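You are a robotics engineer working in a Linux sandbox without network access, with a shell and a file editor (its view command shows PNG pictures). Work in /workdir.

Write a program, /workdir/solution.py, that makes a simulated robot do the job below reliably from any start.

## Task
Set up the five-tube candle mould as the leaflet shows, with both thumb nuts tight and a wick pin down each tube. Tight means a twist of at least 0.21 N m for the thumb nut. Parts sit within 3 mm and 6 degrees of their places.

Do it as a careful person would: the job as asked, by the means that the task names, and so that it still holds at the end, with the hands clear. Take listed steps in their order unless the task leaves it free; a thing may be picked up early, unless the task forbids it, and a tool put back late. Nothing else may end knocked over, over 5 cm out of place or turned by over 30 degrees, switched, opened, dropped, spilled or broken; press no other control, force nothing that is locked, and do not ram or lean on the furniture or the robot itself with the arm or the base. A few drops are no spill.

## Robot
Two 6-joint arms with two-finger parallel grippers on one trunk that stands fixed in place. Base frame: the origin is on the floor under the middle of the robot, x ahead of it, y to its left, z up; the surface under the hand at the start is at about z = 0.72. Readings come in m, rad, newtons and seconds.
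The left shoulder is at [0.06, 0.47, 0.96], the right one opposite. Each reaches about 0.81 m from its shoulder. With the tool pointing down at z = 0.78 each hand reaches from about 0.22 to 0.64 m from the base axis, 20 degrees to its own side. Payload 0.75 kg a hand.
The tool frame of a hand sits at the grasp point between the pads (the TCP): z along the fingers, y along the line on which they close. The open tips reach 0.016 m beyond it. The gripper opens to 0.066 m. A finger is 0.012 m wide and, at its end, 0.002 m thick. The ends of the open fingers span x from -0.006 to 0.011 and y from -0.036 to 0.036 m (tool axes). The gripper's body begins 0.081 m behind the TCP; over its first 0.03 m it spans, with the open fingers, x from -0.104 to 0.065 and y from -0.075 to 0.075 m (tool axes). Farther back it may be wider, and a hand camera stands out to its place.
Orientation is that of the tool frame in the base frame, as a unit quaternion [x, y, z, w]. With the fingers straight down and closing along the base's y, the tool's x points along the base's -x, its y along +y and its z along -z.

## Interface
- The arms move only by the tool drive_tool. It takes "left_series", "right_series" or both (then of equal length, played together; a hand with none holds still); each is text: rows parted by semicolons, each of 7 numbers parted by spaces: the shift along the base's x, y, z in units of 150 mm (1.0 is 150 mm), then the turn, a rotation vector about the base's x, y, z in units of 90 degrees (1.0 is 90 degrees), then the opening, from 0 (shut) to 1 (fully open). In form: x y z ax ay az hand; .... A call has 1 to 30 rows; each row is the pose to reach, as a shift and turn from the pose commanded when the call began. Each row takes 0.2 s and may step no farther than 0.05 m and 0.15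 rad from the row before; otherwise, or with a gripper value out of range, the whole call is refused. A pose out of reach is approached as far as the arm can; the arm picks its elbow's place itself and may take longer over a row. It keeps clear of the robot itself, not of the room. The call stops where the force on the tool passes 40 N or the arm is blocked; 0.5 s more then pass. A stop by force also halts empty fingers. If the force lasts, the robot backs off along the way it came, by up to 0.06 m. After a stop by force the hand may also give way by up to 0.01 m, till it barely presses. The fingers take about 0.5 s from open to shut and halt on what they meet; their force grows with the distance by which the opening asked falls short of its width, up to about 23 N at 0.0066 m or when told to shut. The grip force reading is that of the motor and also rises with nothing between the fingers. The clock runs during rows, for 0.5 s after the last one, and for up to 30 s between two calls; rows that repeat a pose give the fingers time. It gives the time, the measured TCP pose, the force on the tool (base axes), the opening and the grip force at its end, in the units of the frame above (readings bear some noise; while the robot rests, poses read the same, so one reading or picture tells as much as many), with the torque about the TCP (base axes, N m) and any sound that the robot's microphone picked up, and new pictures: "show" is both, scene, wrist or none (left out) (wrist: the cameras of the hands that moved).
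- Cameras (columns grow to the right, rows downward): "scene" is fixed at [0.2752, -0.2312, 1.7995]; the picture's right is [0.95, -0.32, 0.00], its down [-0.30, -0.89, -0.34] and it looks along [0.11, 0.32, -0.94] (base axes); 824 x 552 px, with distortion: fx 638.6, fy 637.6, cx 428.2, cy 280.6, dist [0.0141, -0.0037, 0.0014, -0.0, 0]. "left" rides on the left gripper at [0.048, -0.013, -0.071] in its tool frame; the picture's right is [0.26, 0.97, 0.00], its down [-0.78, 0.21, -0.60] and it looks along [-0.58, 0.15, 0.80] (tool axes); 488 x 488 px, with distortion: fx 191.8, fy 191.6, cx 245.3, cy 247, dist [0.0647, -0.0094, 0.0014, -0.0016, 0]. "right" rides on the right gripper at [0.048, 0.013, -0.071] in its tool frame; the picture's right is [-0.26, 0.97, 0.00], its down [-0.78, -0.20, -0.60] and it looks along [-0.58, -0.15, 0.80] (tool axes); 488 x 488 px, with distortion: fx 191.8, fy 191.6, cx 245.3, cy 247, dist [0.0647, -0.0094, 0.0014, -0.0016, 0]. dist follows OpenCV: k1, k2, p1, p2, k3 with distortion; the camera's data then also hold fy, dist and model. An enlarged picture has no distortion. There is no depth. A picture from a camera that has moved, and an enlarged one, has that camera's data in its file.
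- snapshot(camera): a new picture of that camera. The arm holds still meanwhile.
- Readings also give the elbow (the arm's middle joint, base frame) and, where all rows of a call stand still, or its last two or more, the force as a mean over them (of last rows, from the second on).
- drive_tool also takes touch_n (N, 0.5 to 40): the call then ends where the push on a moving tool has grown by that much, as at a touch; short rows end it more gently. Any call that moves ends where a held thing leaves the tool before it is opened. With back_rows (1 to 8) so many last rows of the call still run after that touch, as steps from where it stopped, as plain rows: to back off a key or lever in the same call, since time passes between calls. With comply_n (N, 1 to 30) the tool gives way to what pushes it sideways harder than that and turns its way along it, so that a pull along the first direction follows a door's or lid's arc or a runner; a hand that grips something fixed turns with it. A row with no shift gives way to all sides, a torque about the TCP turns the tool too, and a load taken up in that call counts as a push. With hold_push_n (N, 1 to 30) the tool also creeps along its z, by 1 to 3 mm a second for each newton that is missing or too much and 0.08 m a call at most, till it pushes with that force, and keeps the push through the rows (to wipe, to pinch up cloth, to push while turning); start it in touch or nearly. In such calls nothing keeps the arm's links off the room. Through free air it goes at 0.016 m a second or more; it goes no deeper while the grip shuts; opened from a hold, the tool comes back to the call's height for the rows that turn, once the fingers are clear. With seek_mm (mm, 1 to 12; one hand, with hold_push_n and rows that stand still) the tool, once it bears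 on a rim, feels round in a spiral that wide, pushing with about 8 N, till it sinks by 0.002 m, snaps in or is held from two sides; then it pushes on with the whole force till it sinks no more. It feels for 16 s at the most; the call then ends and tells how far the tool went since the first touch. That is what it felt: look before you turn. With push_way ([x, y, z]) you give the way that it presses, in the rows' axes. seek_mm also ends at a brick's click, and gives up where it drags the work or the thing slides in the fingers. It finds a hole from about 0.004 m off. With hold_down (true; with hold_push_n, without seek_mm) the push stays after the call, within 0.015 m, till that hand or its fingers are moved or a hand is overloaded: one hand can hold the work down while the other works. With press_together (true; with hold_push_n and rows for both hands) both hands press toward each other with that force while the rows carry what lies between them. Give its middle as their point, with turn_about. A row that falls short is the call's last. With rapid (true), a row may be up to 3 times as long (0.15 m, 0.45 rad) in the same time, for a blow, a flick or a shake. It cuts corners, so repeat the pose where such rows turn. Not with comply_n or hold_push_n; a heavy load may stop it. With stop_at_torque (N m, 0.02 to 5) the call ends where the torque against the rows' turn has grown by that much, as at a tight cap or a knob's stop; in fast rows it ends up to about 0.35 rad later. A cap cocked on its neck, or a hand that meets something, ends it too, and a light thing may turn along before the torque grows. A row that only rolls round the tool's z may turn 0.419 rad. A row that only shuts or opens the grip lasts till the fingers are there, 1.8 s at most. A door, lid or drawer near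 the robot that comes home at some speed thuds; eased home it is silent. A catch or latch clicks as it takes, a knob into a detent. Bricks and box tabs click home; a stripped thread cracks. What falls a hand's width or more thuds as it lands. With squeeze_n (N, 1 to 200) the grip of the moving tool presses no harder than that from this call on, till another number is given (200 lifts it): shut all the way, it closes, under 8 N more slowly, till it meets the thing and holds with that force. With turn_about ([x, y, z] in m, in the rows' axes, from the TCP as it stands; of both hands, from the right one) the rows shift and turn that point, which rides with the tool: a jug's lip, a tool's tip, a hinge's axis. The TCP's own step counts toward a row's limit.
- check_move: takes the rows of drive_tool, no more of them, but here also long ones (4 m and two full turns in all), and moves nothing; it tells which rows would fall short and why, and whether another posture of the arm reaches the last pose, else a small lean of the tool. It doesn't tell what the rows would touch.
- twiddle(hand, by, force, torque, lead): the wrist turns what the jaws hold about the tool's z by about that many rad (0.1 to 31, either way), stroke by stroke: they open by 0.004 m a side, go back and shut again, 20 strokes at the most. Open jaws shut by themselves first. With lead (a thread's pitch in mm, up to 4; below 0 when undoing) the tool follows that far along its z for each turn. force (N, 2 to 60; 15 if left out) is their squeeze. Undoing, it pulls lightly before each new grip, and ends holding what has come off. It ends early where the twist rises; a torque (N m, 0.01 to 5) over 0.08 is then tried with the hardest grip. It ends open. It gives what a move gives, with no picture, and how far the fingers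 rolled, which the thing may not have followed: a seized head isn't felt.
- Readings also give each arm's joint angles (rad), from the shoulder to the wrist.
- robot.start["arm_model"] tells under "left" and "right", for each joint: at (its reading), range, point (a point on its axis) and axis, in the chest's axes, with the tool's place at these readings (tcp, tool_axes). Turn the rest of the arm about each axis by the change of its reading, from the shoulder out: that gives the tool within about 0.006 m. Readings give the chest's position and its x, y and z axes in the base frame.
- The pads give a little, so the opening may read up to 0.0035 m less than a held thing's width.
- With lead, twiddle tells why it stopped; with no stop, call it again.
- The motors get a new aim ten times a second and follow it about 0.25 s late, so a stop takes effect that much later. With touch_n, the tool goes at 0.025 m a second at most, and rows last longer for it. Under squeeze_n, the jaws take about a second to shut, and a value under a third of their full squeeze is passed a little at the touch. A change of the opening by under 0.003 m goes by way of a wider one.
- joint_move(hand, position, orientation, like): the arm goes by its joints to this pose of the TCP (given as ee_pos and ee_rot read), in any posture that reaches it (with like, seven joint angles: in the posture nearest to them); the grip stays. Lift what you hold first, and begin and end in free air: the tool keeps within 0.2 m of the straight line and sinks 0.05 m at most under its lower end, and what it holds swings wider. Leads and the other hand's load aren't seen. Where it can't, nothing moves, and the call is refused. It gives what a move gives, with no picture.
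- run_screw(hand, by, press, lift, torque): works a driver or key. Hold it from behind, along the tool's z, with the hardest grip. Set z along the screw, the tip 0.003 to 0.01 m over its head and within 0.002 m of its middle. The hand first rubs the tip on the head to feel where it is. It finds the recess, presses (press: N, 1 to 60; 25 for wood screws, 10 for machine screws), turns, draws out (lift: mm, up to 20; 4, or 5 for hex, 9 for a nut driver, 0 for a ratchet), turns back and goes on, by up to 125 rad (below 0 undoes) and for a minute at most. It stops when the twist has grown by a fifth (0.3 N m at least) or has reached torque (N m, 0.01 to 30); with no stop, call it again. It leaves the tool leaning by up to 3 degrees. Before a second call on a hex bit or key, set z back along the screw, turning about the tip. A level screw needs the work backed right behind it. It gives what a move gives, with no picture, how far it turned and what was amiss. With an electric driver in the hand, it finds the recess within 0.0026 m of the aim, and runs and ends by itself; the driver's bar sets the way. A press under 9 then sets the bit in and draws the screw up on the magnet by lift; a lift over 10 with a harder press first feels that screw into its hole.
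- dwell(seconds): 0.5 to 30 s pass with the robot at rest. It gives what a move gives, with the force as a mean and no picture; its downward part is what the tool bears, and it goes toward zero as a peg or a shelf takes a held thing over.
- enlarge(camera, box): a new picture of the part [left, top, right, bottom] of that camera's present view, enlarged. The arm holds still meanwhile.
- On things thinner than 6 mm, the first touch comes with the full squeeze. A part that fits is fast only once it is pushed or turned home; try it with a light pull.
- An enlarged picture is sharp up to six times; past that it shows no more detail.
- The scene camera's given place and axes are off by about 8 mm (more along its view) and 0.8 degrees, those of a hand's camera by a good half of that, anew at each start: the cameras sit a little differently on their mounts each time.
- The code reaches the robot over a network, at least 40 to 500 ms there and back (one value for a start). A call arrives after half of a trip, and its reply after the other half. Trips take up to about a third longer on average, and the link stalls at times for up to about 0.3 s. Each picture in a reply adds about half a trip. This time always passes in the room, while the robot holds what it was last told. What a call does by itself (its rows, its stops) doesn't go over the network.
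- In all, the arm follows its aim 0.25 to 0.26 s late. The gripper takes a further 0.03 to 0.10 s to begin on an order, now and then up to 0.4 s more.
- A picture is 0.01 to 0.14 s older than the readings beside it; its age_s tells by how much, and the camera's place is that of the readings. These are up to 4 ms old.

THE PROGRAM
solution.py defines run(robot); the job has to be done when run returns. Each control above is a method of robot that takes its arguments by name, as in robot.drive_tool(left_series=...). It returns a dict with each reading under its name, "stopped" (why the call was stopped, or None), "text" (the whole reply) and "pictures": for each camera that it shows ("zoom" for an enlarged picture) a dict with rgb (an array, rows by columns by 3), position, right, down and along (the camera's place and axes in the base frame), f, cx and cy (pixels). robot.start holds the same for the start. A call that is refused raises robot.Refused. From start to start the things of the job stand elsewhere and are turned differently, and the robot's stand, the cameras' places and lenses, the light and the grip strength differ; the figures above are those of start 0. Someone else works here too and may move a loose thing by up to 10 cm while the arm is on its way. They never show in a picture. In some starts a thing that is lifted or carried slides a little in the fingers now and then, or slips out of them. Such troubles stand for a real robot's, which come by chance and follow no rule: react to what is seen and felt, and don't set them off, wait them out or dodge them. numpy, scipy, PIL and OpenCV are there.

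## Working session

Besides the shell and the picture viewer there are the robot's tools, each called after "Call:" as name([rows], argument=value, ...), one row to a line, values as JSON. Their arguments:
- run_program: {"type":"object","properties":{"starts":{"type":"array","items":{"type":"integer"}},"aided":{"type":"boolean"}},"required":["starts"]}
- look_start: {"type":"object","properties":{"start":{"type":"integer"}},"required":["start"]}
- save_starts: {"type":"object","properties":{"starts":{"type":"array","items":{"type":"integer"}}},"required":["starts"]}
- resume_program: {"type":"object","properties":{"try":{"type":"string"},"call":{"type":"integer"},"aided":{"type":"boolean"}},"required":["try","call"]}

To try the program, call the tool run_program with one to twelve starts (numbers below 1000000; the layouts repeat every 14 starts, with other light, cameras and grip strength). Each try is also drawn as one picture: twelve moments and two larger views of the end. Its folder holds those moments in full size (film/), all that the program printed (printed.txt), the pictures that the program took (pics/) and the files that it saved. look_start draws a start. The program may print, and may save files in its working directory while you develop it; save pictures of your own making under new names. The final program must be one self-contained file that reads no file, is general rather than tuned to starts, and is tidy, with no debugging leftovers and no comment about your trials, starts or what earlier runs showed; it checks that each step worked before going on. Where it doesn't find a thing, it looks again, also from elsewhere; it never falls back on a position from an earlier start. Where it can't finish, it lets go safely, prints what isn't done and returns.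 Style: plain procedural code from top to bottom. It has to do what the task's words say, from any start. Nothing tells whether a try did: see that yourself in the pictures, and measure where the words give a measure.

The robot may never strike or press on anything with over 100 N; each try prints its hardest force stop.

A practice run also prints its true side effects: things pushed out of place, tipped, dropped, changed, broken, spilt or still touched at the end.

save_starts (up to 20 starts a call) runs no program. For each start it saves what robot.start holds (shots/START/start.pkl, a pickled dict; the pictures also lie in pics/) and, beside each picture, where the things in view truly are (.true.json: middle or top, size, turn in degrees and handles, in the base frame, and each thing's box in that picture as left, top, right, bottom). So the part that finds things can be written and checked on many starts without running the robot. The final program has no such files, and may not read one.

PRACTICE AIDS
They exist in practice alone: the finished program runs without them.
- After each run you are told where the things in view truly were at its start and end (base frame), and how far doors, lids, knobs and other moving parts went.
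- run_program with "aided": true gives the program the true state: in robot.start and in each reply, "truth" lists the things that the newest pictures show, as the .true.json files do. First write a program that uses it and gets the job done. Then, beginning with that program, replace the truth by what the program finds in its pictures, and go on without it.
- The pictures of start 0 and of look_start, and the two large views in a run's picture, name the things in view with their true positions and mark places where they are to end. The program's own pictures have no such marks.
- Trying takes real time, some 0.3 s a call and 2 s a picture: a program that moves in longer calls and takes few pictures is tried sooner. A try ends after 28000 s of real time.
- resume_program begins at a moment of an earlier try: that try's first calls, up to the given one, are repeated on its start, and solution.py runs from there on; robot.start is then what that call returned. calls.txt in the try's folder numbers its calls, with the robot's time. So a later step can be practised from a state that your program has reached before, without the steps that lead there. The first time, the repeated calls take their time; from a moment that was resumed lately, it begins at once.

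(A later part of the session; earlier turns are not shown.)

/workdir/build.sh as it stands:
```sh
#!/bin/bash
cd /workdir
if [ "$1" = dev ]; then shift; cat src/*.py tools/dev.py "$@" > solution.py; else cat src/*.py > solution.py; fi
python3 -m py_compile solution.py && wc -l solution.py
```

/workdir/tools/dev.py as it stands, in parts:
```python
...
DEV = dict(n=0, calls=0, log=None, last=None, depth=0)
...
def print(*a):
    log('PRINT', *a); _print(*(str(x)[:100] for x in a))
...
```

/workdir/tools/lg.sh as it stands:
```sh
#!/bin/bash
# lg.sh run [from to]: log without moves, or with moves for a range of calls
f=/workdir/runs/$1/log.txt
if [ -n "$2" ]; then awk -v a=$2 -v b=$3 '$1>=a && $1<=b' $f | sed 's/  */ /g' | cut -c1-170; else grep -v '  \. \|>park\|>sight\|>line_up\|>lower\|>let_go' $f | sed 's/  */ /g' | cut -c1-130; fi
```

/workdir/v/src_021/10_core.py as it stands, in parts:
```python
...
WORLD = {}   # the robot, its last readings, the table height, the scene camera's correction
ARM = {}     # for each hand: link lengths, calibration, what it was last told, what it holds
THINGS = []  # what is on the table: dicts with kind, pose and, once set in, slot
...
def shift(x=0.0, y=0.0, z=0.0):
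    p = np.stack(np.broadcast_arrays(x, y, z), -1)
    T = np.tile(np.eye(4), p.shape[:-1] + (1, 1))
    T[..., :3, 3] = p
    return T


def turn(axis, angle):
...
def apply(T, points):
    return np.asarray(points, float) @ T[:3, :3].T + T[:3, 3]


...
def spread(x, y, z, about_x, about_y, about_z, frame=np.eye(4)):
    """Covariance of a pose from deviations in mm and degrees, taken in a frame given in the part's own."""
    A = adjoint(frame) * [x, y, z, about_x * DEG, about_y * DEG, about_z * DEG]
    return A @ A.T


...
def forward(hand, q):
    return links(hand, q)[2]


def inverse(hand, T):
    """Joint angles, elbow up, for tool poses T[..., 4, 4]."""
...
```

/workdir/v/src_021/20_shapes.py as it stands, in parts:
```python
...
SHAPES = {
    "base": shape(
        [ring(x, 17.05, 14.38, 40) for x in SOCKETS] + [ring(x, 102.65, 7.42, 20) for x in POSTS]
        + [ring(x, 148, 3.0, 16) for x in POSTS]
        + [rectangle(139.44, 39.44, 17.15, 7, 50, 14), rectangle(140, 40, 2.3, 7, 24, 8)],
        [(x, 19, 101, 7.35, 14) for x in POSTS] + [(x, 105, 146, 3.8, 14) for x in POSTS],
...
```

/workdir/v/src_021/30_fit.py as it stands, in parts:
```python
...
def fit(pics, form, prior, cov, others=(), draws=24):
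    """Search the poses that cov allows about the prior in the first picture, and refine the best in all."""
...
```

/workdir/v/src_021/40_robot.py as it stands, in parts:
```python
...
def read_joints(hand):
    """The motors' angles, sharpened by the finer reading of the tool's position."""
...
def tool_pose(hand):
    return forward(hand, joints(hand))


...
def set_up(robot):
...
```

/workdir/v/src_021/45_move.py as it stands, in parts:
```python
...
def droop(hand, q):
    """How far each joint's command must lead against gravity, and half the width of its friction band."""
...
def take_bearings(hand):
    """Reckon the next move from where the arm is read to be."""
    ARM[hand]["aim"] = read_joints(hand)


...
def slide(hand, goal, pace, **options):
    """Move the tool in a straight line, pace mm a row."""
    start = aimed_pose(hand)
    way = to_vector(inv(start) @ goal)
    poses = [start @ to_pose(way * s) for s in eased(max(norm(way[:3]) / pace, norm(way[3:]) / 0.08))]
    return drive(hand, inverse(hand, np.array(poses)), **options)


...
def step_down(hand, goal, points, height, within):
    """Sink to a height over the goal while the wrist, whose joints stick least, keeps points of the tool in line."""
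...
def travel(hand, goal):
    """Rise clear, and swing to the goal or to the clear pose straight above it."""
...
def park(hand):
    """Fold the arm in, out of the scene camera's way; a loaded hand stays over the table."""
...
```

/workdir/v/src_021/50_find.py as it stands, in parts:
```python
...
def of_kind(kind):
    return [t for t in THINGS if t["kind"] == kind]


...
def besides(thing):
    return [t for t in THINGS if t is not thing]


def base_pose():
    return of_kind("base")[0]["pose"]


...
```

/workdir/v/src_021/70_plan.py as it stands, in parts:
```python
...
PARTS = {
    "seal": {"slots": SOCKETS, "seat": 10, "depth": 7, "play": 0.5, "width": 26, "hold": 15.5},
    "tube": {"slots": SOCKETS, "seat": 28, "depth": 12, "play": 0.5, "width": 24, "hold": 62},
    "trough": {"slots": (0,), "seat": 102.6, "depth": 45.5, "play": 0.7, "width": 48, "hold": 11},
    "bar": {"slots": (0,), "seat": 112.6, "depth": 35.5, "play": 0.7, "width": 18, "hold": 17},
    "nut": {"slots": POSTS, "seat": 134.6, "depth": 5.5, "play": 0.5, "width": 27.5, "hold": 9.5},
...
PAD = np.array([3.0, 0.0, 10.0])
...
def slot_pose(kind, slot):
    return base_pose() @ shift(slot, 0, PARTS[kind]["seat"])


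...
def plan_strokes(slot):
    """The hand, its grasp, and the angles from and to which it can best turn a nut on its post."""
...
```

View /tmp/m.png

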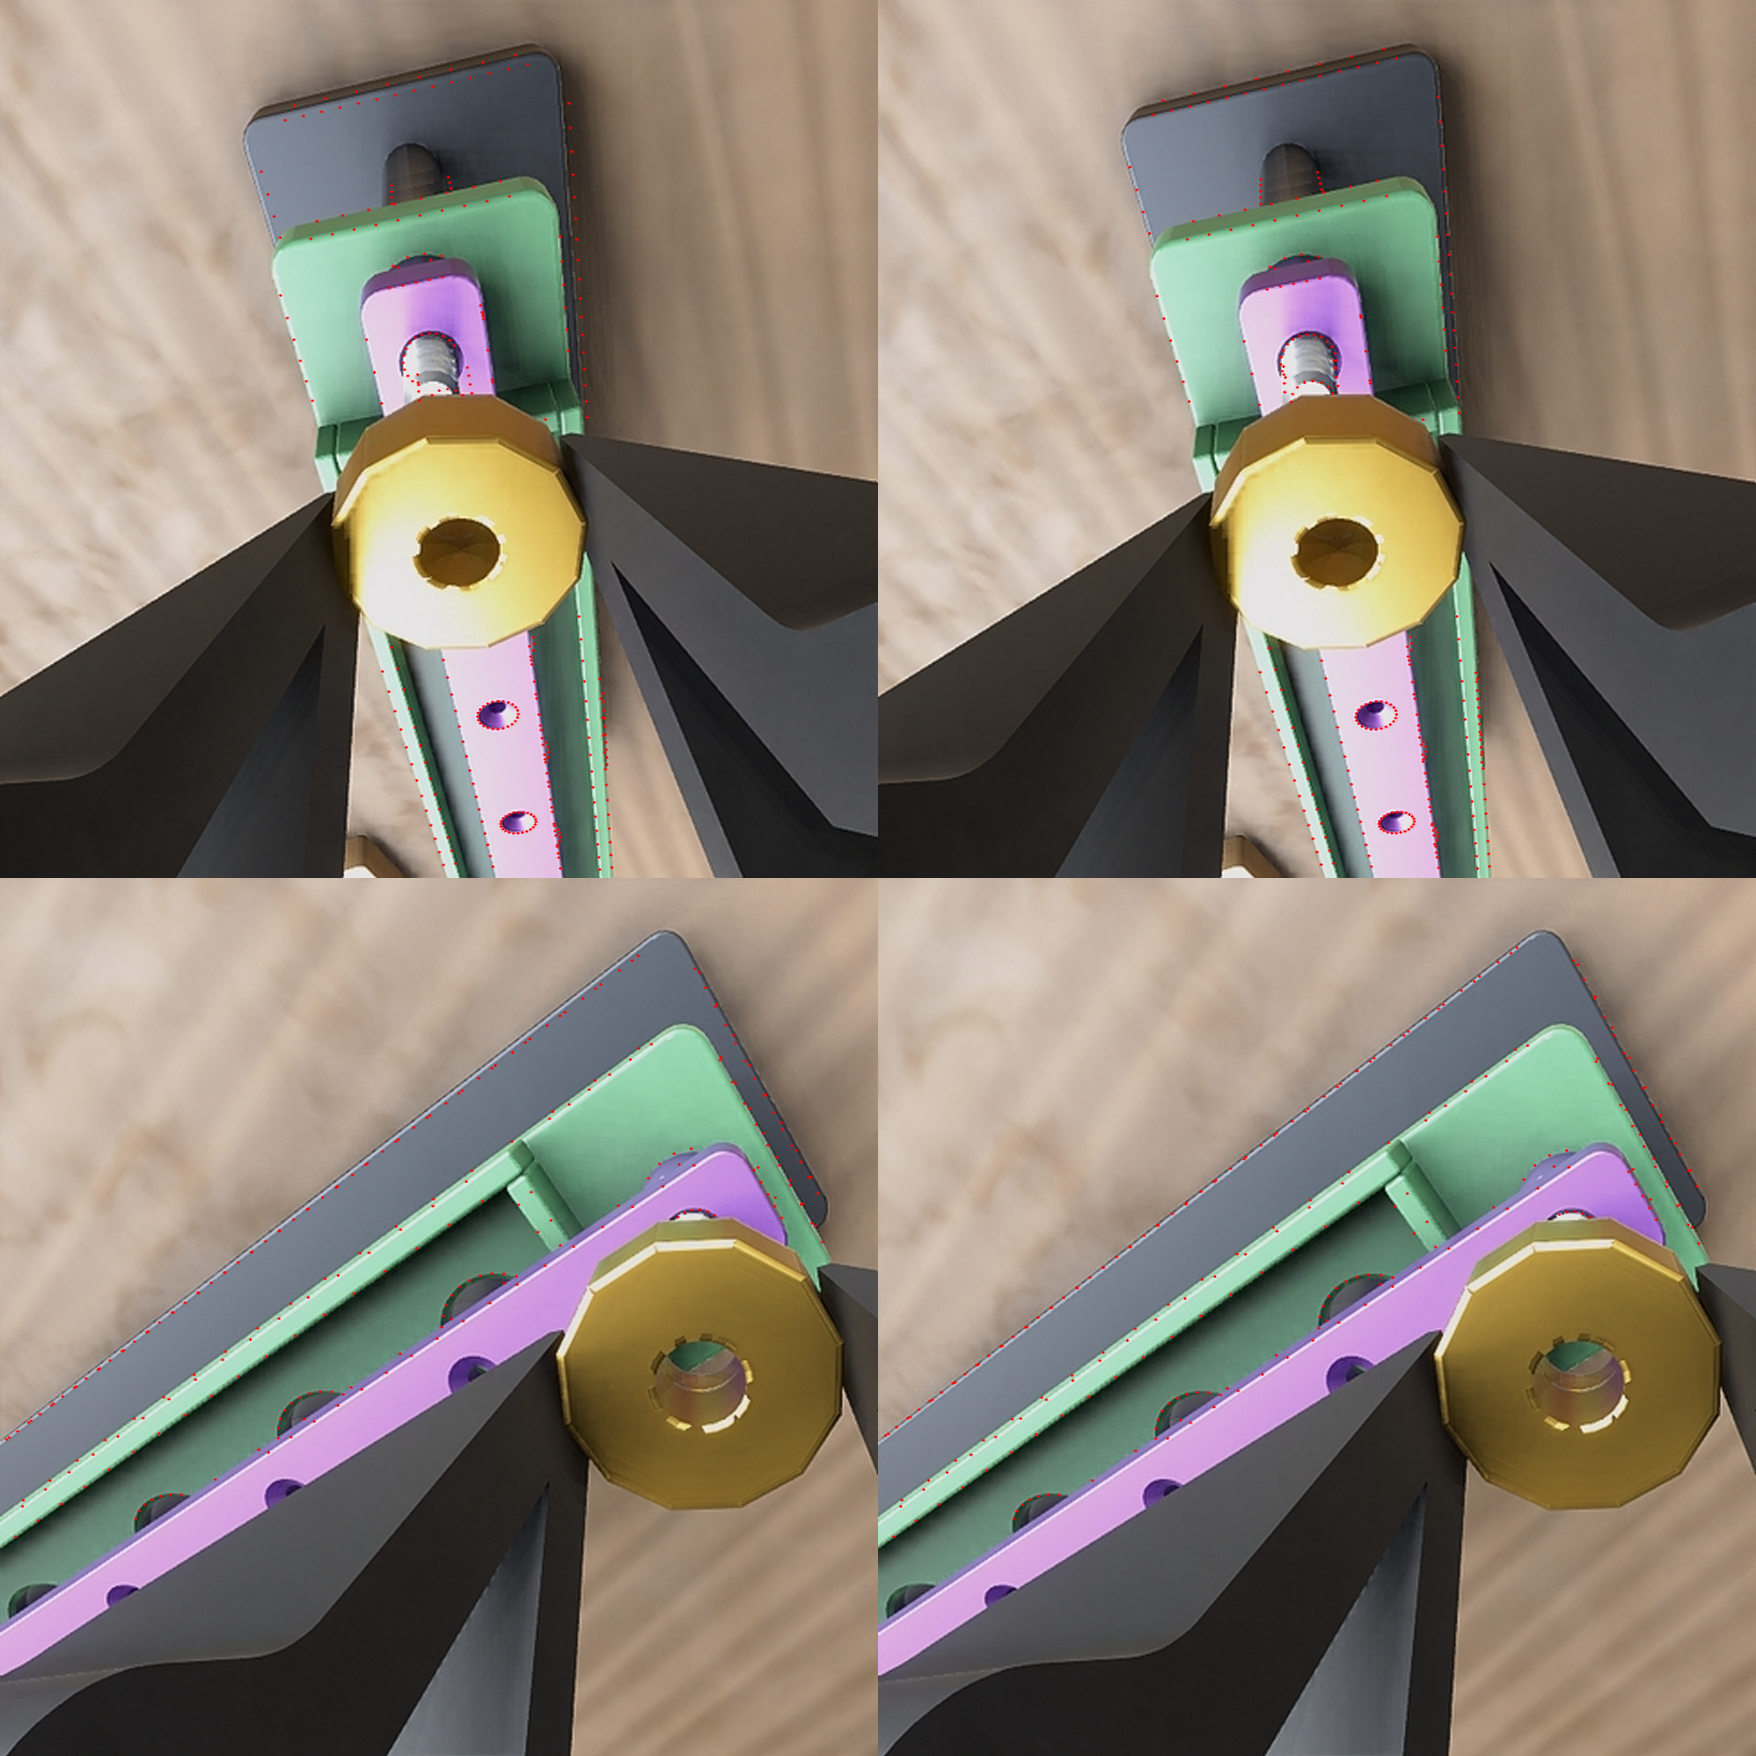

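```bash
cd /workdir; cat > /tmp/t6.py <<'E'
exec(open('/workdir/tools/off.py').read())
import types
set_up(types.SimpleNamespace(start=pickle.load(open('shots/0/start.pkl','rb'))))
R={}
for f in sorted(glob.glob('runs/021_start*/o*.pkl')):
    pic,things,table=pickle.load(open(f,'rb')); THINGS[:]=things; WORLD['table']=table
    st=[t for t in THINGS if t['slot'] is not None and t['kind']!='base']
    if len(st) not in (5,10,11,12): continue
    kind={5:'seal',10:'tube',11:'trough',12:'bar'}[len(st)]
    if (f[:16],kind) in R: continue
    B=fit([pic],SHAPES['base'],base_pose(),spread(2,2,.3,.05,.05,1),besides(of_kind('base')[0]),8)['pose']
    out=[]
    for t in of_kind(kind):
        h={'seal':25,'tube':80,'trough':10,'bar':22}[kind]
        N=B@shift(t['slot'],0,PARTS[kind]['seat'])
        r=fit([pic],SHAPES[kind],N,spread(1.5,1.5,.1,.1,.1,.3),besides(t),8)
        out.append(np.r_[apply(inv(N)@r['pose'],[0,0,h])[:2],(apply(t['seat'],[0,0,h])-[t['slot'],0,0])[:2]])
    R[f[:16],kind]=out
for kind in ('seal','tube','trough','bar'):
    a=np.vstack([v for k,v in R.items() if k[1]==kind])
    print(kind,len(a),'true mean',a[:,:2].mean(0),'rms',np.sqrt((a[:,:2]**2).mean(0)),'max',norm(a[:,:2],axis=1).max().round(2),'| stored err rms',np.sqrt(((a[:,2:]-a[:,:2])**2).mean(0)),norm(a[:,2:]-a[:,:2],axis=1).max().round(2))
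E
python3 /tmp/t6.py
```

```text
seal 60 true mean [-0.12  0.25] rms [0.31 0.35] max 0.95 | stored err rms [0.49 0.58] 1.52
tube 60 true mean [-0.27 -0.19] rms [0.54 0.52] max 1.27 | stored err rms [0.66 0.55] 1.99
trough 11 true mean [ 0.12 -0.42] rms [0.48 0.59] max 1.42 | stored err rms [0.88 0.55] 1.62
bar 11 true mean [ 0.26 -0.25] rms [0.59 0.4 ] max 1.18 | stored err rms [1.31 0.56] 2.32
```

```bash
cd /workdir; tools/lg.sh 021_start58 498 520 | cut -c1-140;  tools/lg.sh 021_start58 | awk '$1>=520 && $1<=712' | grep -v "SET\|find_mould" | cut -c1-100
```

```text
 498 698.6 fit f109 score 0.62 n 84 d [ 0. 0.1 0.2 0.1 0. -0. ]
 498 698.6 >sight_seat left 120 [232.6 349. 873.5]/18
 499 699.5 . dr l [233. 348.5 909.5] e [ 0.4 -0.6 0.7] [-0.2 -0.3 -0.2] F [ 0. -2. 3.] Mz 0.18 g 27.0 f 33 
 499 699.5 >sight_mould left [229.5 355.7 868.5]/0
 500 699.5 fit f110 score 0.72 n 222 d [-0.6 0.4 -0.3 -0. 0.1 0. ]
 500 699.5 >sight_held left
 501 699.5 fit f111 score 0.61 n 83 d [-0.3 -0.2 0.3 -0.8 1.1 -0.1]
 501 699.5 >line_up left [232.3 348.6 880.6]/16 [[ 1.87 0.43 19.38]] 8.00 0.50
 502 701.5 . dr l [232.6 348.5 896.9] e [ 0.4 -0.1 -1.7] [ 0.2 0.2 -0.2] F [ 2. -2. 2.] Mz 0.09 g 27.0 f 33 
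 503 702.9 . dr l [232.5 348.8 889.4] e [-0.1 0.3 0.4] [-0.1 0.1 0.1] F [ 2. -2. 4.] Mz -0.08 g 27.0 f 33 
 503 702.9 >lower left [232.3 348.6 880.6]/16 [[ 1.87 0.43 19.38]] (10 1.50)
 504 704.2 . dr l [232.4 349.3 887.5] e [-0.2 0.5 2.1] [0. 0. 0.1] F [-2. -1. 16.] Mz -0.06 g 27.0 f 33 
 505 705.0 . dr l [232.5 348.1 882. ] e [ 0.2 -1.2 -1.6] [-0.3 -0. 0.1] F [ 1. -3. 2.] Mz -0.1 g 27.1 f 32 
 506 706.4 . dr l [232.4 348.2 880.5] e [-0.1 0.1 2.5] [ 0.1 0.1 -0.1] F [-3. -1. 18.] Mz -0.14 g 25.6 f 34 
 507 707.1 . dr l [232.5 348.3 878.3] e [0.1 0.1 1.3] [ 0.1 0.1 -0.1] F [-2. -1. 20.] Mz -0.24 g 25.7 f 33 
 508 707.9 . dr l [232.7 348. 875.6] e [ 0.2 -0.3 -0.6] [-0. -0. -0.2] F [-2. -0. 20.] Mz -0.28 g 25.6 f 33 
 509 709.3 . dr l [233. 347.8 871. ] e [ 0.3 -0.2 -0.5] [-0.1 -0.1 0. ] F [-2. -2. 17.] Mz -0.13 g 24.2 f 33 
 509 709.3 <lower -9.57
 509 709.3 >let_go left
 510 710.1 . dr l [233. 347.7 871. ] e [-0. -0.1 -2. ] [ 0. -0. -0.] F [-3. -1. -0.] Mz -0.22 g 24.2 f 33 
 511 711.2 . dr l [233.6 348. 871.2] e [ 0.6 0.2 -1.8] [-0. -0.1 0.1] F [-1. 1. -2.] Mz 0.01 g 34.0 f 0 
 512 713.2 . dr l [231.1 350. 902.6] e [-1.9 2.2 -3.5] [0.3 0.3 0.1] F [-1. 0. -4.] Mz -0.02 g 34.0 f 0 
 512 713.2 >screw_down nut@[230. 354. 853.] 120
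 512 713.2 >plan_strokes 120
 512 713.2 <plan_strokes (left [-0. 0. 20.]/0 5.76 0.87)
 512 713.2 >park right
 513 714.4 . dr l [230.9 349.9 910.7] e [-0.1 -0.1 -0.8] [-0. -0. -0.1] F [-0. 0. -5.] Mz 0.05 g 34.0 f 0 
 514 720.6 . dr l [229.8 355.3 913.4] e [0.6 0.2 2.5] [-0.3 -0.4 -0. ] F [ 5. -4. 1.] Mz -0.06 g 41.3 f 0 
 515 722.4 . dr l [229.2 354.8 886.7] e [ 0. -0.3 -0.2] [0.1 0.1 0. ] F [2. 0. 3.] Mz -0.06 g 41.3 f 0 
 515 722.4 >sight_mould left [229.2 355.1 854.5]/0
 516 722.4 fit f112 score 0.63 n 169 d [ 0.1 0. 0.2 0.1 -0. -0.1]
 517 722.4 fit f113 score 0.62 n 104 d [-0.2 -0.1 8.2 -0.1 0.1 -8.5]
 517 722.4 >line_up left [229.5 355.3 880.3]/0 ([ 3. 0. 10.]) 0 0.70
 518 723.7 . dr l [228.2 356.2 888. ] e [-1.3 0.9 -2.3] [ 0.3 0.3 -0.1] F [-1. -2. -5.] Mz 0.04 g 41.3 f 0 
 519 725.2 . dr l [231.3 354.4 883.9] e [ 2. -1. 2.] [-0.3 -0.4 0. ] F [ 1. -2. 3.] Mz 0.04 g 41.3 f 0 
 520 726.0 . dr l [228.5 355.6 882.3] e [-1.3 0.5 -0. ] [0.2 0.4 0.1] F [-1. -1. 2.] Mz -0.06 g 41.3 f 0 
 531 753.8 fit f114 score 0.63 n 178 d [ 0. -0.2 0.1 -0. -0. -0.2]
 532 753.8 fit f115 score 0.63 n 104 d [-0.3 0.3 0.2 -0.1 0.3 13.6]
 545 781.9 fit f116 score 0.67 n 163 d [ 0.2 0. -0.1 0. 0. -0. ]
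 546 781.9 fit f117 score 0.67 n 105 d [-0.4 0.5 0.5 0.1 0.1 4.8]
 561 813.6 fit f118 score 0.66 n 158 d [-0.1 0. -0. -0. 0. -0. ]
 562 813.6 fit f119 score 0.64 n 104 d [-0.4 0.4 -0.1 0.1 0.1 13.1]
 575 841.6 fit f120 score 0.66 n 156 d [-0.1 -0.3 0. 0. -0. 0. ]
 576 841.6 fit f121 score 0.65 n 103 d [-0.4 0.4 -0.1 -0. 0.2 11.5]
 589 872.0 fit f122 score 0.65 n 158 d [ 0. -0. -0. -0. 0. -0.]
 590 872.0 fit f123 score 0.65 n 103 d [-0.4 0.5 0.2 0.1 0. 10.9]
 603 899.3 fit f124 score 0.65 n 159 d [ 0.1 -0.1 0.1 -0. 0. 0. ]
 604 899.3 fit f125 score 0.64 n 104 d [-0.4 0.5 0.1 0.1 0. 12.1]
 614 920.0 fit f126 score 0.67 n 153 d [-0.1 -0. -0.1 -0. 0. 0. ]
 615 920.0 fit f127 score 0.68 n 104 d [-0.3 0.4 -0.6 -0.2 0.2 3.4]
 625 943.8 fit f128 score 0.66 n 161 d [ 0.1 -0.2 0.1 -0. 0. -0. ]
 626 943.8 fit f129 score 0.64 n 104 d [-0.3 0.4 0.1 -0.3 0.2 15.7]
 637 963.3 fit f130 score 0.65 n 155 d [-0. 0.3 0.1 -0. 0. 0. ]
 638 963.3 fit f131 score 0.66 n 104 d [ -0.4 0.3 0.3 -0.2 0.2 -10.3]
 648 981.9 fit f132 score 0.65 n 155 d [-0.1 -0.5 -0.1 -0. 0. 0. ]
 649 981.9 fit f133 score 0.69 n 104 d [-0.2 0.4 -0.2 -0.2 0.3 3.1]
 658 1002.2 PRINT Setback: the nut does not get tight
 658 1002.2 >survey
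 669 1010.9 STOCK gone new missing []
 669 1010.9 STEP nut
 669 1010.9 >screw_down nut@[230. 356. 854.] 120
 669 1010.9 >plan_strokes 120
 669 1010.9 <plan_strokes (left [-0. 0. 20.]/0 5.76 0.87)
 673 1024.4 fit f134 score 0.66 n 156 d [-0.5 0.3 -0.2 -0. 0. 0. ]
 674 1024.4 fit f135 score 0.67 n 103 d [-0.4 0.3 -0.3 -0.1 0.2 -9.9]
 683 1033.5 fit f136 score 0.67 n 159 d [-0. -0.1 0.1 -0. 0. -0. ]
 684 1033.5 fit f137 score 0.65 n 104 d [ -0.3 0.4 0.4 -0.1 0.3 -12.2]
 696 1044.3 fit f138 score 0.66 n 155 d [ 0.1 0.4 0.2 -0. -0. -0. ]
 697 1044.3 fit f139 score 0.65 n 103 d [ -0.4 0.3 0.4 -0.1 0.2 -12.3]
 707 1054.5 fit f140 score 0.66 n 159 d [-0. -0.4 -0. -0. 0. 0.1]
 708 1054.5 fit f141 score 0.63 n 104 d [-0.3 0.4 -0.2 -0.1 0.3 15.6]
 708 1054.5 STEP nut
 708 1054.5 >take right nut@[ 421. -148. 720.] [ 419.4 -148.7 740.4]/28
```

```bash
cd /workdir; tools/lg.sh 021_start55 738 770 | grep -v "SET\|find_mould\|park" | cut -c1-140;  tools/lg.sh 021_start55 | awk '$1>=780 && $1<=1061' | grep -v "SET\|find_mould" | cut -c1-100
```

```text
 738 1236.8 . dr r [420.7 -13.5 885.1] e [ 0.7 -0.7 3.9] [-0.2 -0.2 -0. ] F [-1. -1. 6.] Mz -0.09 g 26.9 f 33 
 739 1237.7 . dr r [420.9 -13.5 885.1] e [0.1 0. 2.1] [-0. -0. -0.] F [ 3. 5. 11.] Mz -0.07 g 26.9 f 33 
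 739 1237.7 <lower 0.24
 739 1237.7 >let_go right
 740 1238.8 . dr r [420.6 -13.9 885.4] e [-0.2 -0.4 -1.7] [ 0.3 0. -0.1] F [-6. -7. -7.] Mz -0.05 g 26.9 f 33 
 741 1240.1 . dr r [421.4 -12.2 884.8] e [ 0.5 1.4 -2.3] [ 0.8 -0.1 -0.1] F [10. 12. -0.] Mz 0.03 g 34.6 f 0 
 742 1242.2 . dr r [418.9 -14.2 917.5] e [-1.9 -0.7 -2.6] [-0.2 0.2 0.3] F [-11. -14. -3.] Mz 0.14 g 34.6 f 0 
 742 1242.2 >screw_down nut@[421. -16. 864.] -120
 742 1242.2 >plan_strokes -120
 742 1242.2 <plan_strokes (right [-0.7 0. 20.1]/4 7.16 4.36)
 743 1245.8 . dr r [420.2 -14.9 913.1] e [0.1 1. 0.4] [ 0.1 -0.1 0. ] F [-7. -8. -0.] Mz -0.12 g 41.4 f 0 
 744 1247.3 . dr r [420. -15.4 900.3] e [-0.1 0.5 2.2] [ 0. -0.1 -0.1] F [13. 15. 1.] Mz -0.12 g 41.4 f 0 
 744 1247.3 >sight_mould right [419.6 -15.4 855.7]/0
 745 1247.3 fit f150 score 0.64 n 178 d [ 0.6 0.5 -0.5 0. 0. 0.2]
 746 1247.3 fit f151 score 0.60 n 105 d [ 0.3 -0.5 -0.5 0.1 0.6 -8.3]
 746 1247.3 >line_up right [420.2 -15.2 882. ]/4 ([ 3. 0. 10.]) 0 0.70
 747 1249.8 . dr r [420.1 -15.7 889.9] e [-0.1 -0.5 -2.1] [-0.1 0.1 0.1] F [1. 2. 4.] Mz -0.1 g 41.4 f 0 
 748 1251.4 . dr r [419.7 -17.3 876.7] e [-0.4 -1.6 -5.8] [-0.4 0.4 -0. ] F [4. 8. 2.] Mz -0.11 g 41.4 f 0 
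 749 1252.9 . dr r [422.3 -13.6 895.6] e [ 2.2 1.9 13.6] [ 0.7 -0.7 0.1] F [4. 5. 0.] Mz 0.1 g 41.4 f 0 
 749 1252.9 PRINT Setback: the right hand does not get to its place
 749 1252.9 >survey
 750 1253.8 . dr r [421. -15.2 904.7] e [-1.3 -1.6 -8.4] [-0.3 0.3 -0.1] F [-12. -14. -2.] Mz 0.08 g 41.4 f 0 
 751 1258.3 . dr r [ 59.9 -197.1 1002.1] e [-0.1 2.9 2.1] [0.1 0.3 0.2] F [-0. 6. 2.] Mz 0.09 g 41.4 f 0 
 761 1258.3 STOCK gone new missing []
 761 1258.3 STEP nut
 761 1258.3 >screw_down nut@[420. -15. 864.] -120
 761 1258.3 >plan_strokes -120
 761 1258.3 <plan_strokes (right [-0.7 0. 20.1]/4 7.16 4.36)
 762 1269.6 . dr r [419.6 -17.9 911.1] e [-0.1 -2. -1.6] [-0. -0.2 -0.5] F [-5. -6. -0.] Mz -0.11 g 41.4 f 0 
 763 1271.1 . dr r [419.9 -16.6 897.3] e [ 0.3 -0.8 -0.5] [-0.2 0.2 0.1] F [-2. -4. 2.] Mz -0.12 g 41.4 f 0 
 763 1271.1 >sight_mould right [419.1 -15.3 855.3]/0
 764 1271.1 fit f152 score 0.65 n 172 d [ 0.5 0.4 -0.2 0. 0. 0.4]
 765 1271.1 fit f153 score 0.56 n 105 d [ 0.1 -0.5 0.1 0.3 0.3 -8.4]
 765 1271.1 >line_up right [420.1 -15.3 882.5]/4 ([ 3. 0. 10.]) 0 0.70
 766 1273.1 . dr r [420. -15.4 892.9] e [-0.1 -0.1 0.4] [-0.1 0.1 -0.1] F [-2. -1. 3.] Mz -0.05 g 41.4 f 0 
 767 1274.9 . dr r [419. -15.4 875.8] e [-1. -0.1 -6.9] [-0.3 0.2 -0.1] F [ 9. 10. 0.] Mz -0.08 g 41.4 f 0 
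 768 1276.4 . dr r [421.2 -14.2 893.1] e [ 1.2 1.1 10.6] [ 0.7 -0.6 0.2] F [-4. -4. -3.] Mz -0.03 g 41.4 f 0 
 768 1276.4 PRINT Setback: the right hand does not get to its place
 768 1276.4 >survey
 769 1277.3 . dr r [421.1 -14.4 908.6] e [-0.1 -0.2 -4.4] [-0.2 -0.1 0.3] F [-11. -14. -2.] Mz 0.05 g 41.4 f 0 
 770 1281.8 . dr r [ 59.4 -198.8 1002. ] e [-0.6 1.2 2. ] [0.7 0. 0.2] F [1. 7. 2.] Mz 0.12 g 41.4 f 0 
 780 1281.8 STOCK gone new missing []
 780 1281.8 STEP nut
 780 1281.8 >screw_down nut@[420. -15. 864.] -120
 780 1281.8 >plan_strokes -120
 780 1281.8 <plan_strokes (right [-0.7 0. 20.1]/4 7.16 4.36)
 783 1294.4 fit f154 score 0.65 n 180 d [ 0.2 0.3 -0.1 -0. 0. 0.4]
 784 1294.4 fit f155 score 0.58 n 105 d [ 0.2 -0.5 -0.6 0.1 0.5 -8.3]
 793 1316.2 fit f156 score 0.64 n 184 d [ 0.1 -0.2 -0.1 0. 0. -0. ]
 794 1316.2 fit f157 score 0.60 n 103 d [-0.1 -0.3 -0.1 0. 0.5 9.5]
 804 1336.9 fit f158 score 0.64 n 183 d [-0.3 -0.1 -0.2 0. 0. -0. ]
 805 1336.9 fit f159 score 0.63 n 105 d [ 0.3 0.1 0.1 -0.2 0.5 1.7]
 815 1361.8 fit f160 score 0.64 n 177 d [ 0.1 0.5 -0. -0. 0.1 0. ]
 816 1361.8 fit f161 score 0.62 n 105 d [ 0.1 -0.4 -0.2 -0.2 0.4 -8.2]
 826 1382.5 fit f162 score 0.64 n 178 d [-0.2 -0.3 -0.2 -0. 0.1 0. ]
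 827 1382.5 fit f163 score 0.60 n 104 d [ 0. -0.4 0.4 0.2 0.4 16.3]
 840 1406.6 fit f164 score 0.63 n 179 d [-0. -0.3 0.1 -0. 0.1 -0. ]
 841 1406.6 fit f165 score 0.62 n 104 d [-0. -0.3 -0.4 -0.1 0.5 5.4]
 853 1431.9 fit f166 score 0.65 n 178 d [-0.4 0.1 -0.2 0. 0.1 -0. ]
 854 1431.9 fit f167 score 0.63 n 105 d [ 0.2 -0.4 -0.2 -0.2 0.4 2.2]
 867 1456.0 fit f168 score 0.66 n 172 d [-0.1 0.2 -0.3 -0. 0.1 -0. ]
 868 1456.0 fit f169 score 0.61 n 105 d [ 0.1 -0.4 -0. -0.1 0.4 -9. ]
 880 1480.9 fit f170 score 0.65 n 179 d [-0.7 -0. -0.2 0. 0.1 -0.1]
 881 1480.9 fit f171 score 0.59 n 104 d [ 0.1 -0.4 0.4 0.1 0.5 16.4]
 891 1503.3 fit f172 score 0.64 n 190 d [-0.3 1.4 -0.2 -0. 0.1 -0.7]
 892 1503.3 fit f173 score 0.60 n 104 d [ 0.1 -0.5 0.5 -0. 0.5 7.6]
 902 1526.2 fit f174 score 0.64 n 198 d [-1.1 1.8 0.1 -0.1 0.1 -1.2]
 903 1526.2 fit f175 score 0.64 n 105 d [ 0.2 -0.2 -0.8 -0.1 0.4 4.4]
 913 1549.8 fit f176 score 0.33 n 180 d [-5.9 0.4 -0.2 0.1 0. 1.1]
 913 1549.8 PRINT Setback: the mould is not where it was
 913 1549.8 >survey
 925 1555.9 STOCK gone new missing []
 925 1555.9 STEP nut
 925 1555.9 >screw_down nut@[420. -15. 859.] -120
 925 1555.9 >plan_strokes -120
 925 1555.9 <plan_strokes (right [-0.7 0. 20.1]/4 7.16 4.36)
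 928 1568.7 fit f177 score 0.60 n 173 d [ 0.7 0.9 -0.4 0.1 0.1 0.3]
 929 1568.7 fit f178 score 0.62 n 106 d [ 0.1 -0.1 -1.6 -0.3 0.4 -2.7]
 938 1591.6 fit f179 score 0.61 n 179 d [-0.4 0. -0.2 0.1 0.1 -0.1]
 939 1591.6 fit f180 score 0.62 n 103 d [-0. 0.1 -0.2 -0.3 0.3 8.8]
 949 1612.4 fit f181 score 0.61 n 166 d [-0.2 0.2 -0.1 0.1 0.1 -0.1]
 950 1612.4 fit f182 score 0.62 n 105 d [ 0. 0.1 0.4 -0.3 0.4 -8.2]
 960 1632.3 fit f183 score 0.60 n 171 d [-0.7 1.4 -0.2 0.1 0.1 -0.6]
 961 1632.3 fit f184 score 0.61 n 105 d [ 0.1 -0. -0.1 -0.4 0.4 -4.6]
 969 1642.7 PRINT Setback: the right hand does not get to its place
 969 1642.7 >survey
 981 1648.7 STOCK gone new missing []
 981 1648.7 STEP nut
 981 1648.7 >screw_down nut@[417. -15. 856.] -120
 981 1648.7 >plan_strokes -120
 981 1648.7 <plan_strokes (right [-0.7 0. 20.1]/4 7.16 4.36)
 984 1661.1 fit f185 score 0.61 n 154 d [ 0.4 0.9 -0.3 0.1 0.1 0.3]
 985 1661.1 fit f186 score 0.65 n 105 d [ 0.2 0. -0.4 -0.4 0.4 -4.7]
 994 1682.2 fit f187 score 0.62 n 169 d [-0.1 0.3 -0.2 0.1 0.1 0. ]
 995 1682.2 fit f188 score 0.60 n 103 d [-0. -0.1 0.6 -0.1 0.5 8.7]
1004 1704.2 fit f189 score 0.60 n 167 d [ 0.1 0.3 -0.2 0.1 0.1 0. ]
1005 1704.2 fit f190 score 0.65 n 105 d [ 0.1 0. -0.3 -0.3 0.3 -2.2]
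1014 1718.6 fit f191 score 0.61 n 156 d [-0.5 0.3 -0.1 0.1 0.1 -0. ]
1015 1718.6 fit f192 score 0.64 n 105 d [ 0.2 0. 0.5 -0.3 0.4 -2. ]
1026 1735.8 fit f193 score 0.60 n 164 d [-0.2 0.1 -0.1 0.1 0.1 -0. ]
1027 1735.8 fit f194 score 0.64 n 106 d [ 0.1 0.1 0.1 -0.3 0.4 -2.3]
1036 1752.0 fit f195 score 0.62 n 177 d [-0.3 -0. -0.1 0.1 0.1 -0.1]
1037 1752.0 fit f196 score 0.64 n 105 d [ 0.1 0.1 0.2 -0.3 0.4 -3.2]
1048 1768.9 fit f197 score 0.61 n 172 d [-0. 0.6 -0.1 0.1 0.1 -0. ]
1049 1768.9 fit f198 score 0.64 n 105 d [ 0. 0. 0.2 -0.3 0.4 -3.4]
1049 1768.9 >survey
1061 1775.2 STOCK gone new missing []
1061 1775.2 STEP pin
1061 1775.2 >plan_halt pin@[ 525. -137. 725.] [446.3 182.2 749. ]/0
1061 1775.2 <plan_halt {cost=8.73 hand=right spot=[422.5 24. 749. ]/0}
1061 1775.2 >take right pin@[ 525. -137. 725.] [ 523.3 -139.2 851.8]/25
```

```bash
cd /workdir; sed -n 745,750p runs/021_start55/calls.txt | cut -c1-400; tools/lg.sh 021_start55 903 913 | cut -c1-140; tools/lg.sh 021_start55 961 969 | cut -c1-140;  tools/lg.sh 021_start53 433 443 | cut -c1-140; tools/lg.sh 021_start56 1518 1530 | cut -c1-140
```

```text
745 1247.5 s enlarge
746 1248.1 s enlarge
747 1249.8 s drive_tool
748 1251.4 s drive_tool
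749 1252.9 s drive_tool
750 1253.8 s drive_tool
 903 1526.2 fit f175 score 0.64 n 105 d [ 0.2 -0.2 -0.8 -0.1 0.4 4.4]
 903 1526.2 >line_up right [412.5 -16.1 877. ]/4 ([ 3. 0. 10.]) 0 0.70
 904 1528.2 . dr r [412.2 -15.4 887.1] e [-0.3 0.7 0.1] [-0.1 -0. 0.5] F [14. 16. -1.] Mz 0.14 g 41.9 f 0 
 905 1529.9 . dr r [410.5 -16.2 875.9] e [-1.9 -0.3 -1.9] [-0.3 0.4 -0. ] F [-6. -6. -0.] Mz -0.12 g 41.9 f 0 
 906 1530.8 . dr r [412.1 -15.7 869.2] e [ 0. 0.3 -6.6] [-0. 0. -0.] F [ 8. 10. 0.] Mz -0.01 g 41.9 f 0 
 907 1532.1 . dr r [417.7 -21.3 868.8] e [ 5.6 -5.3 -7. ] [-0.4 -0. -0.6] F [ -6. -10. 0.] Mz -0.03 g 24.5 f 33 
 908 1533.0 . dr r [417.6 -21.3 868.8] e [-0. 0. 1.5] [-0.1 -0.1 0.1] F [-2. -3. -0.] Mz -0.02 g 24.5 f 33 
 909 1542.1 . dr r [405. -8.2 868.4] e [-11.5 12.2 0.1] [-0.9 0.3 1.6] F [-12. -13. -3.] Mz 0.31 g 15.7 f 33 
 910 1543.4 . dr r [402. -10.4 869.1] e [-14.5 10.1 0.8] [-1.9 0.7 1.6] F [ -9. -10. -2.] Mz 0.11 g 41.0 f 0 
 911 1548.9 . dr r [414.6 -15.1 890.3] e [11.4 -4.5 7.2] [-0.5 1.5 -1.9] F [-12. -13. -1.] Mz -0.11 g 41.5 f 0 
 912 1549.8 . dr r [412.6 -15.5 890.6] e [ 0.1 0.6 -0.2] [-0.1 -0. 0.1] F [11. 16. 1.] Mz -0.09 g 41.5 f 0 
 912 1549.8 >sight_mould right [412. -15.6 855.1]/0
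 913 1549.8 fit f176 score 0.33 n 180 d [-5.9 0.4 -0.2 0.1 0. 1.1]
 913 1549.8 PRINT Setback: the mould is not where it was
 913 1549.8 >survey
 913 1549.8 >park left
 913 1549.8 >park right
 961 1632.3 fit f184 score 0.61 n 105 d [ 0.1 -0. -0.1 -0.4 0.4 -4.6]
 961 1632.3 >line_up right [417.6 -15.2 875.8]/4 ([ 3. 0. 10.]) 0 0.70
 962 1634.3 . dr r [418.3 -16.2 885.4] e [ 0.7 -1. -0.4] [ 0.1 -0.1 0.2] F [14. 16. 1.] Mz 0.15 g 41.9 f 0 
 963 1636.0 . dr r [416.7 -15.8 875.6] e [-1. -0.4 -1.4] [-0.3 -0. -0. ] F [4. 5. 2.] Mz 0.05 g 41.9 f 0 
 964 1636.9 . dr r [416.2 -16.3 874.6] e [-1.3 -1. -1. ] [-0.4 0.4 0. ] F [-11. -15. -1.] Mz 0.02 g 41.9 f 0 
 965 1637.8 . dr r [417. -15.9 874.7] e [-0.4 -0.5 0.1] [-0.2 0.3 0. ] F [ -9. -12. -1.] Mz 0.07 g 41.9 f 0 
 966 1638.7 . dr r [418.2 -14. 868.4] e [ 0.7 1.4 -6.3] [ 0.3 -0.2 -0.1] F [ 9. 10. 0.] Mz 0.02 g 41.9 f 0 
 967 1640.2 . dr r [418.7 -13.6 884.7] e [1. 1.4 8.9] [ 0.6 -0.5 0.1] F [-0. -1. -4.] Mz 0.04 g 41.9 f 0 
 968 1641.8 . dr r [416.4 -16.7 872.7] e [-1.4 -1.7 -3.1] [-0.5 0.3 -0.1] F [-10. -11. -1.] Mz -0.13 g 41.9 f 0 
 969 1642.7 . dr r [418.9 -14. 882.7] e [1.5 1.5 6.9] [ 0.4 -0.4 0.1] F [ 3. 3. -2.] Mz 0.02 g 41.9 f 0 
 969 1642.7 PRINT Setback: the right hand does not get to its place
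 969 1642.7 >survey
 969 1642.7 >park left
 969 1642.7 >park right
 433 623.9 fit f094 score 0.60 n 123 d [-1.9 -5.3 5.3 -4.9 1.7 0.1]
 433 623.9 >line_up right [ 438.8 -131. 814.8]/45 [[43.22 -0.78 51.04]] 14.50 0.50
 434 625.7 . dr r [ 438.5 -128.6 840.6] e [-0.3 2.4 1.3] [-0.2 0.1 0. ] F [0. 0. 4.] Mz -0.05 g 22.5 f 33 
 435 626.4 . dr r [ 438.7 -131.8 835. ] e [-0.1 -0.8 0.7] [ 0.1 -0. 0. ] F [1. 0. 3.] Mz 0.07 g 22.5 f 33 
 436 627.8 . dr r [ 438.7 -131.3 832.8] e [-0.1 0.1 3. ] [0.2 0. 0.1] F [-3. -1. 6.] Mz 0.07 g 22.5 f 33 
 437 628.6 . dr r [ 439. -130.3 832.4] e [0.3 1. 2.9] [ 0.4 0.1 -0.2] F [-4. -3. 9.] Mz 0.04 g 22.4 f 33 
 438 629.3 . dr r [ 439.1 -130.2 832.3] e [0.4 1.1 0.9] [ 0.5 0. -0.2] F [0. 0. 9.] Mz 0.0 g 22.4 f 33 
 439 630.1 . dr r [ 438.9 -130.4 832.2] e [0.4 0.9 1. ] [ 0.4 0.1 -0.3] F [-4. 0. 10.] Mz -0.21 g 22.4 f 33 
 440 630.9 . dr r [ 438.9 -130.4 832. ] e [0.5 1. 2.8] [ 0.3 -0. -0.1] F [-3. 0. 13.] Mz -0.02 g 22.4 f 33 
 441 631.6 . dr r [ 439. -130.2 831.8] e [0.7 1.1 2.6] [ 0.3 -0.5 0.1] F [-5. -2. 16.] Mz -0.21 g 22.5 f 33 
 442 632.5 . dr r [ 438.5 -129.8 831.7] e [0.7 1.4 2.4] [ 0.1 -0.3 -0. ] F [-6. -1. 16.] Mz -0.25 g 22.5 f 33 
 443 633.3 . dr r [ 438.1 -129.6 831.5] e [0.7 1.3 2.2] [ 0.2 -0.1 0.2] F [-8. -2. 16.] Mz -0.17 g 22.5 f 33 
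 443 633.3 PRINT Setback: the right hand does not get to its place
 443 633.3 >survey
 443 633.3 >park left
 443 633.3 >park right
1518 2451.8 fit f300 score 0.62 n 118 d [-4.6 3.7 0.9 1.6 2.1 -0. ]
1518 2451.8 >set_in left 40
1519 2453.5 . dr l [ 516.6 54.3 1020.6] e [ 0.2 -0.7 0.1] [-0.3 -0.1 -0. ] F [-11. 13. -5.] Mz 0.04 g 11.8 f 32 
1520 2455.2 . dr l [ 512.3 132.1 1021.6] e [-0.6 -1.3 1.3] [-0. -0.1 0.1] F [10. -8. 2.] Mz 0.13 g 11.8 f 32 
1520 2455.2 >sight_held left
1521 2455.2 fit f301 score 0.63 n 122 d [-0.4 0.3 -1.1 0.1 0.1 -0. ]
1521 2455.2 >sight_seat left 40 [512.9 133.4 875.6]/34
1522 2456.8 . dr l [ 480.7 139.6 1005. ] e [0.8 0.6 0.3] [ 0.2 -0. -0.2] F [ 9. -7. 1.] Mz 0.0 g 11.8 f 32 
1522 2456.8 >sight_mould left [516.1 133. 856.4]/0
1523 2456.8 fit f302 score 0.56 n 1093 d [ 0.7 -1.2 -0.8 -0.1 -0.1 -0.3]
1524 2458.8 . dr l [ 511.3 133.6 1003.8] e [-1.7 0.2 -0.9] [-0.1 0. -0. ] F [-9. 6. -3.] Mz 0.04 g 11.8 f 32 
1524 2458.8 >sight_held left
1525 2458.8 fit f303 score 0.64 n 123 d [ 0.7 -0.4 -1.3 -0.3 -0.5 0. ]
1525 2458.8 >line_up left [514.4 133.9 877.3]/34 [[ 68.06 0.47 107.98]] 108.50 0.90
1526 2460.5 . dr l [515.4 134.6 995.2] e [ 0.9 0.7 -0.6] [0. 0.1 0. ] F [-9. 7. -2.] Mz 0.08 g 11.8 f 32 
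1527 2462.1 . dr l [516.5 133.3 991.7] e [ 1.5 -0.9 4.8] [-0.3 -0.4 0. ] F [ 2. -2. 5.] Mz -0.03 g 11.8 f 32 
1528 2463.5 . dr l [517.9 133.1 991.5] e [ 2.5 -1.1 3.7] [-0.3 -0.9 -0.2] F [ 2. -3. 8.] Mz -0.07 g 11.8 f 32 
1529 2464.9 . dr l [516.8 135.9 991.1] e [1.3 1.5 3.3] [-0.1 -0.3 0.2] F [-2. 1. 9.] Mz -0.05 g 11.8 f 31 
1530 2465.7 . dr l [517. 135.4 991.1] e [ 1.4 -0.1 3.3] [-0.1 -0.5 -0.1] F [ 5. -4. 12.] Mz -0.05 g 11.8 f 32 
1530 2465.7 PRINT Setback: the left hand does not get to its place
1530 2465.7 >survey
1530 2465.7 >park left
```

```bash
cd /workdir; cat > /tmp/t7.py <<'E'
exec(open('/workdir/tools/off.py').read())
st=pickle.load(open('runs/021_start55/state0761.pkl','rb')); ARM.update(st['ARM']); THINGS[:]=st['THINGS']; WORLD.update(st['WORLD'])
print({k:v for k,v in ARM['right'].items() if k in('shoulder','upper','fore','hand','crook')})
h,g,a,b=plan_strokes(-120)
for ang in np.linspace(a,b,9):
    q=inverse(h,shift(z=7)@slot_pose('nut',-120)@turn('z',ang)@g); print(round(ang,2),q-ARM[h]['offset'],droop(h,q)[1]*1000)
E
python3 /tmp/t7.py
```

```text
{'shoulder': array([  60., -470.,  960.]), 'upper': np.float64(305.80806071783), 'fore': np.float64(300.01943270395003), 'hand': np.float64(199.75968061648481), 'crook': np.float64(0.19587947704140007)}
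7.16 [ 0.88  0.94  0.65  0.1   1.5  -1.43] [ 4.  13.8  5.2  1.2  0.8  3. ]
6.81 [ 0.88  0.91  0.72  0.09  1.44 -1.08] [ 4.   13.77  5.2   1.2   0.8   3.  ]
6.46 [ 0.89  0.88  0.77  0.08  1.4  -0.73] [ 4.   13.74  5.2   1.2   0.8   3.  ]
6.11 [ 0.89  0.86  0.8   0.05  1.37 -0.37] [ 4.   13.72  5.2   1.2   0.8   3.  ]
5.76 [ 0.9   0.86  0.81  0.03  1.37 -0.01] [ 4.   13.71  5.2   1.2   0.8   3.  ]
5.41 [0.91 0.86 0.8  0.01 1.37 0.35] [ 4.   13.72  5.2   1.2   0.8   3.  ]
5.06 [ 0.92  0.88  0.77 -0.02  1.4   0.71] [ 4.   13.74  5.2   1.2   0.8   3.  ]
4.71 [ 0.92  0.9   0.72 -0.03  1.44  1.06] [ 4.   13.76  5.2   1.2   0.8   3.  ]
4.36 [ 0.93  0.94  0.66 -0.04  1.49  1.41] [ 4.  13.8  5.2  1.2  0.8  3. ]
```

```bash
cd /workdir; cat > exp/e8.py <<'E'
def main(robot):
    set_up(robot); hand='right'; park('left'); rng=np.random.default_rng(1); R=[]
    global drive
    _drive=drive
    def drive(hand,path,**o):
        a=ARM[hand]; q0,s0,r0=a['aim'].copy(),a['slack'].copy(),read_joints(hand)
        r=_drive(hand,path,**o)
        c0=q0+droop(hand,q0)[0]+s0*droop(hand,q0)[1]; c1=a['aim']+droop(hand,a['aim'])[0]+a['slack']*droop(hand,a['aim'])[1]
        R.append(dict(tag=DEV.get('tag'),want=a['aim']-q0,cmd=c1-c0,got=read_joints(hand)-r0,s0=s0,s1=a['slack'].copy(),q=read_joints(hand),F=WORLD['readings']['right_contact_force'],M=WORLD['readings']['right_moment']))
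        return r
    for q in ([.88,.90,.65,.1,1.5,-1.4],[.88,.72,.95,.1,1.4,-1.4],[.88,.45,1.4,.1,1.25,-1.4]):
        goal=forward(hand,np.array(q)); goal[2,3]=893; DEV['tag']='travel'; travel(hand,goal)
        for k in range(8):
            DEV['tag']='up'; take_bearings(hand); slide(hand,shift(z=14)@goal,8)
            DEV['tag']='ten'; take_bearings(hand); slide(hand,shift(z=10)@goal,8)
            DEV['tag']='down'; step_down(hand,goal,[PAD],0,.5)
            for j in range(3):
                DEV['tag']='wrist'; g=shift(*rng.normal(size=2))@tool_pose(hand); step_down(hand,g,[PAD],0,0)
    pickle.dump(R,open('R.pkl','wb'))
E
./build.sh dev exp/e8.py
```

```text
2110 solution.py
```

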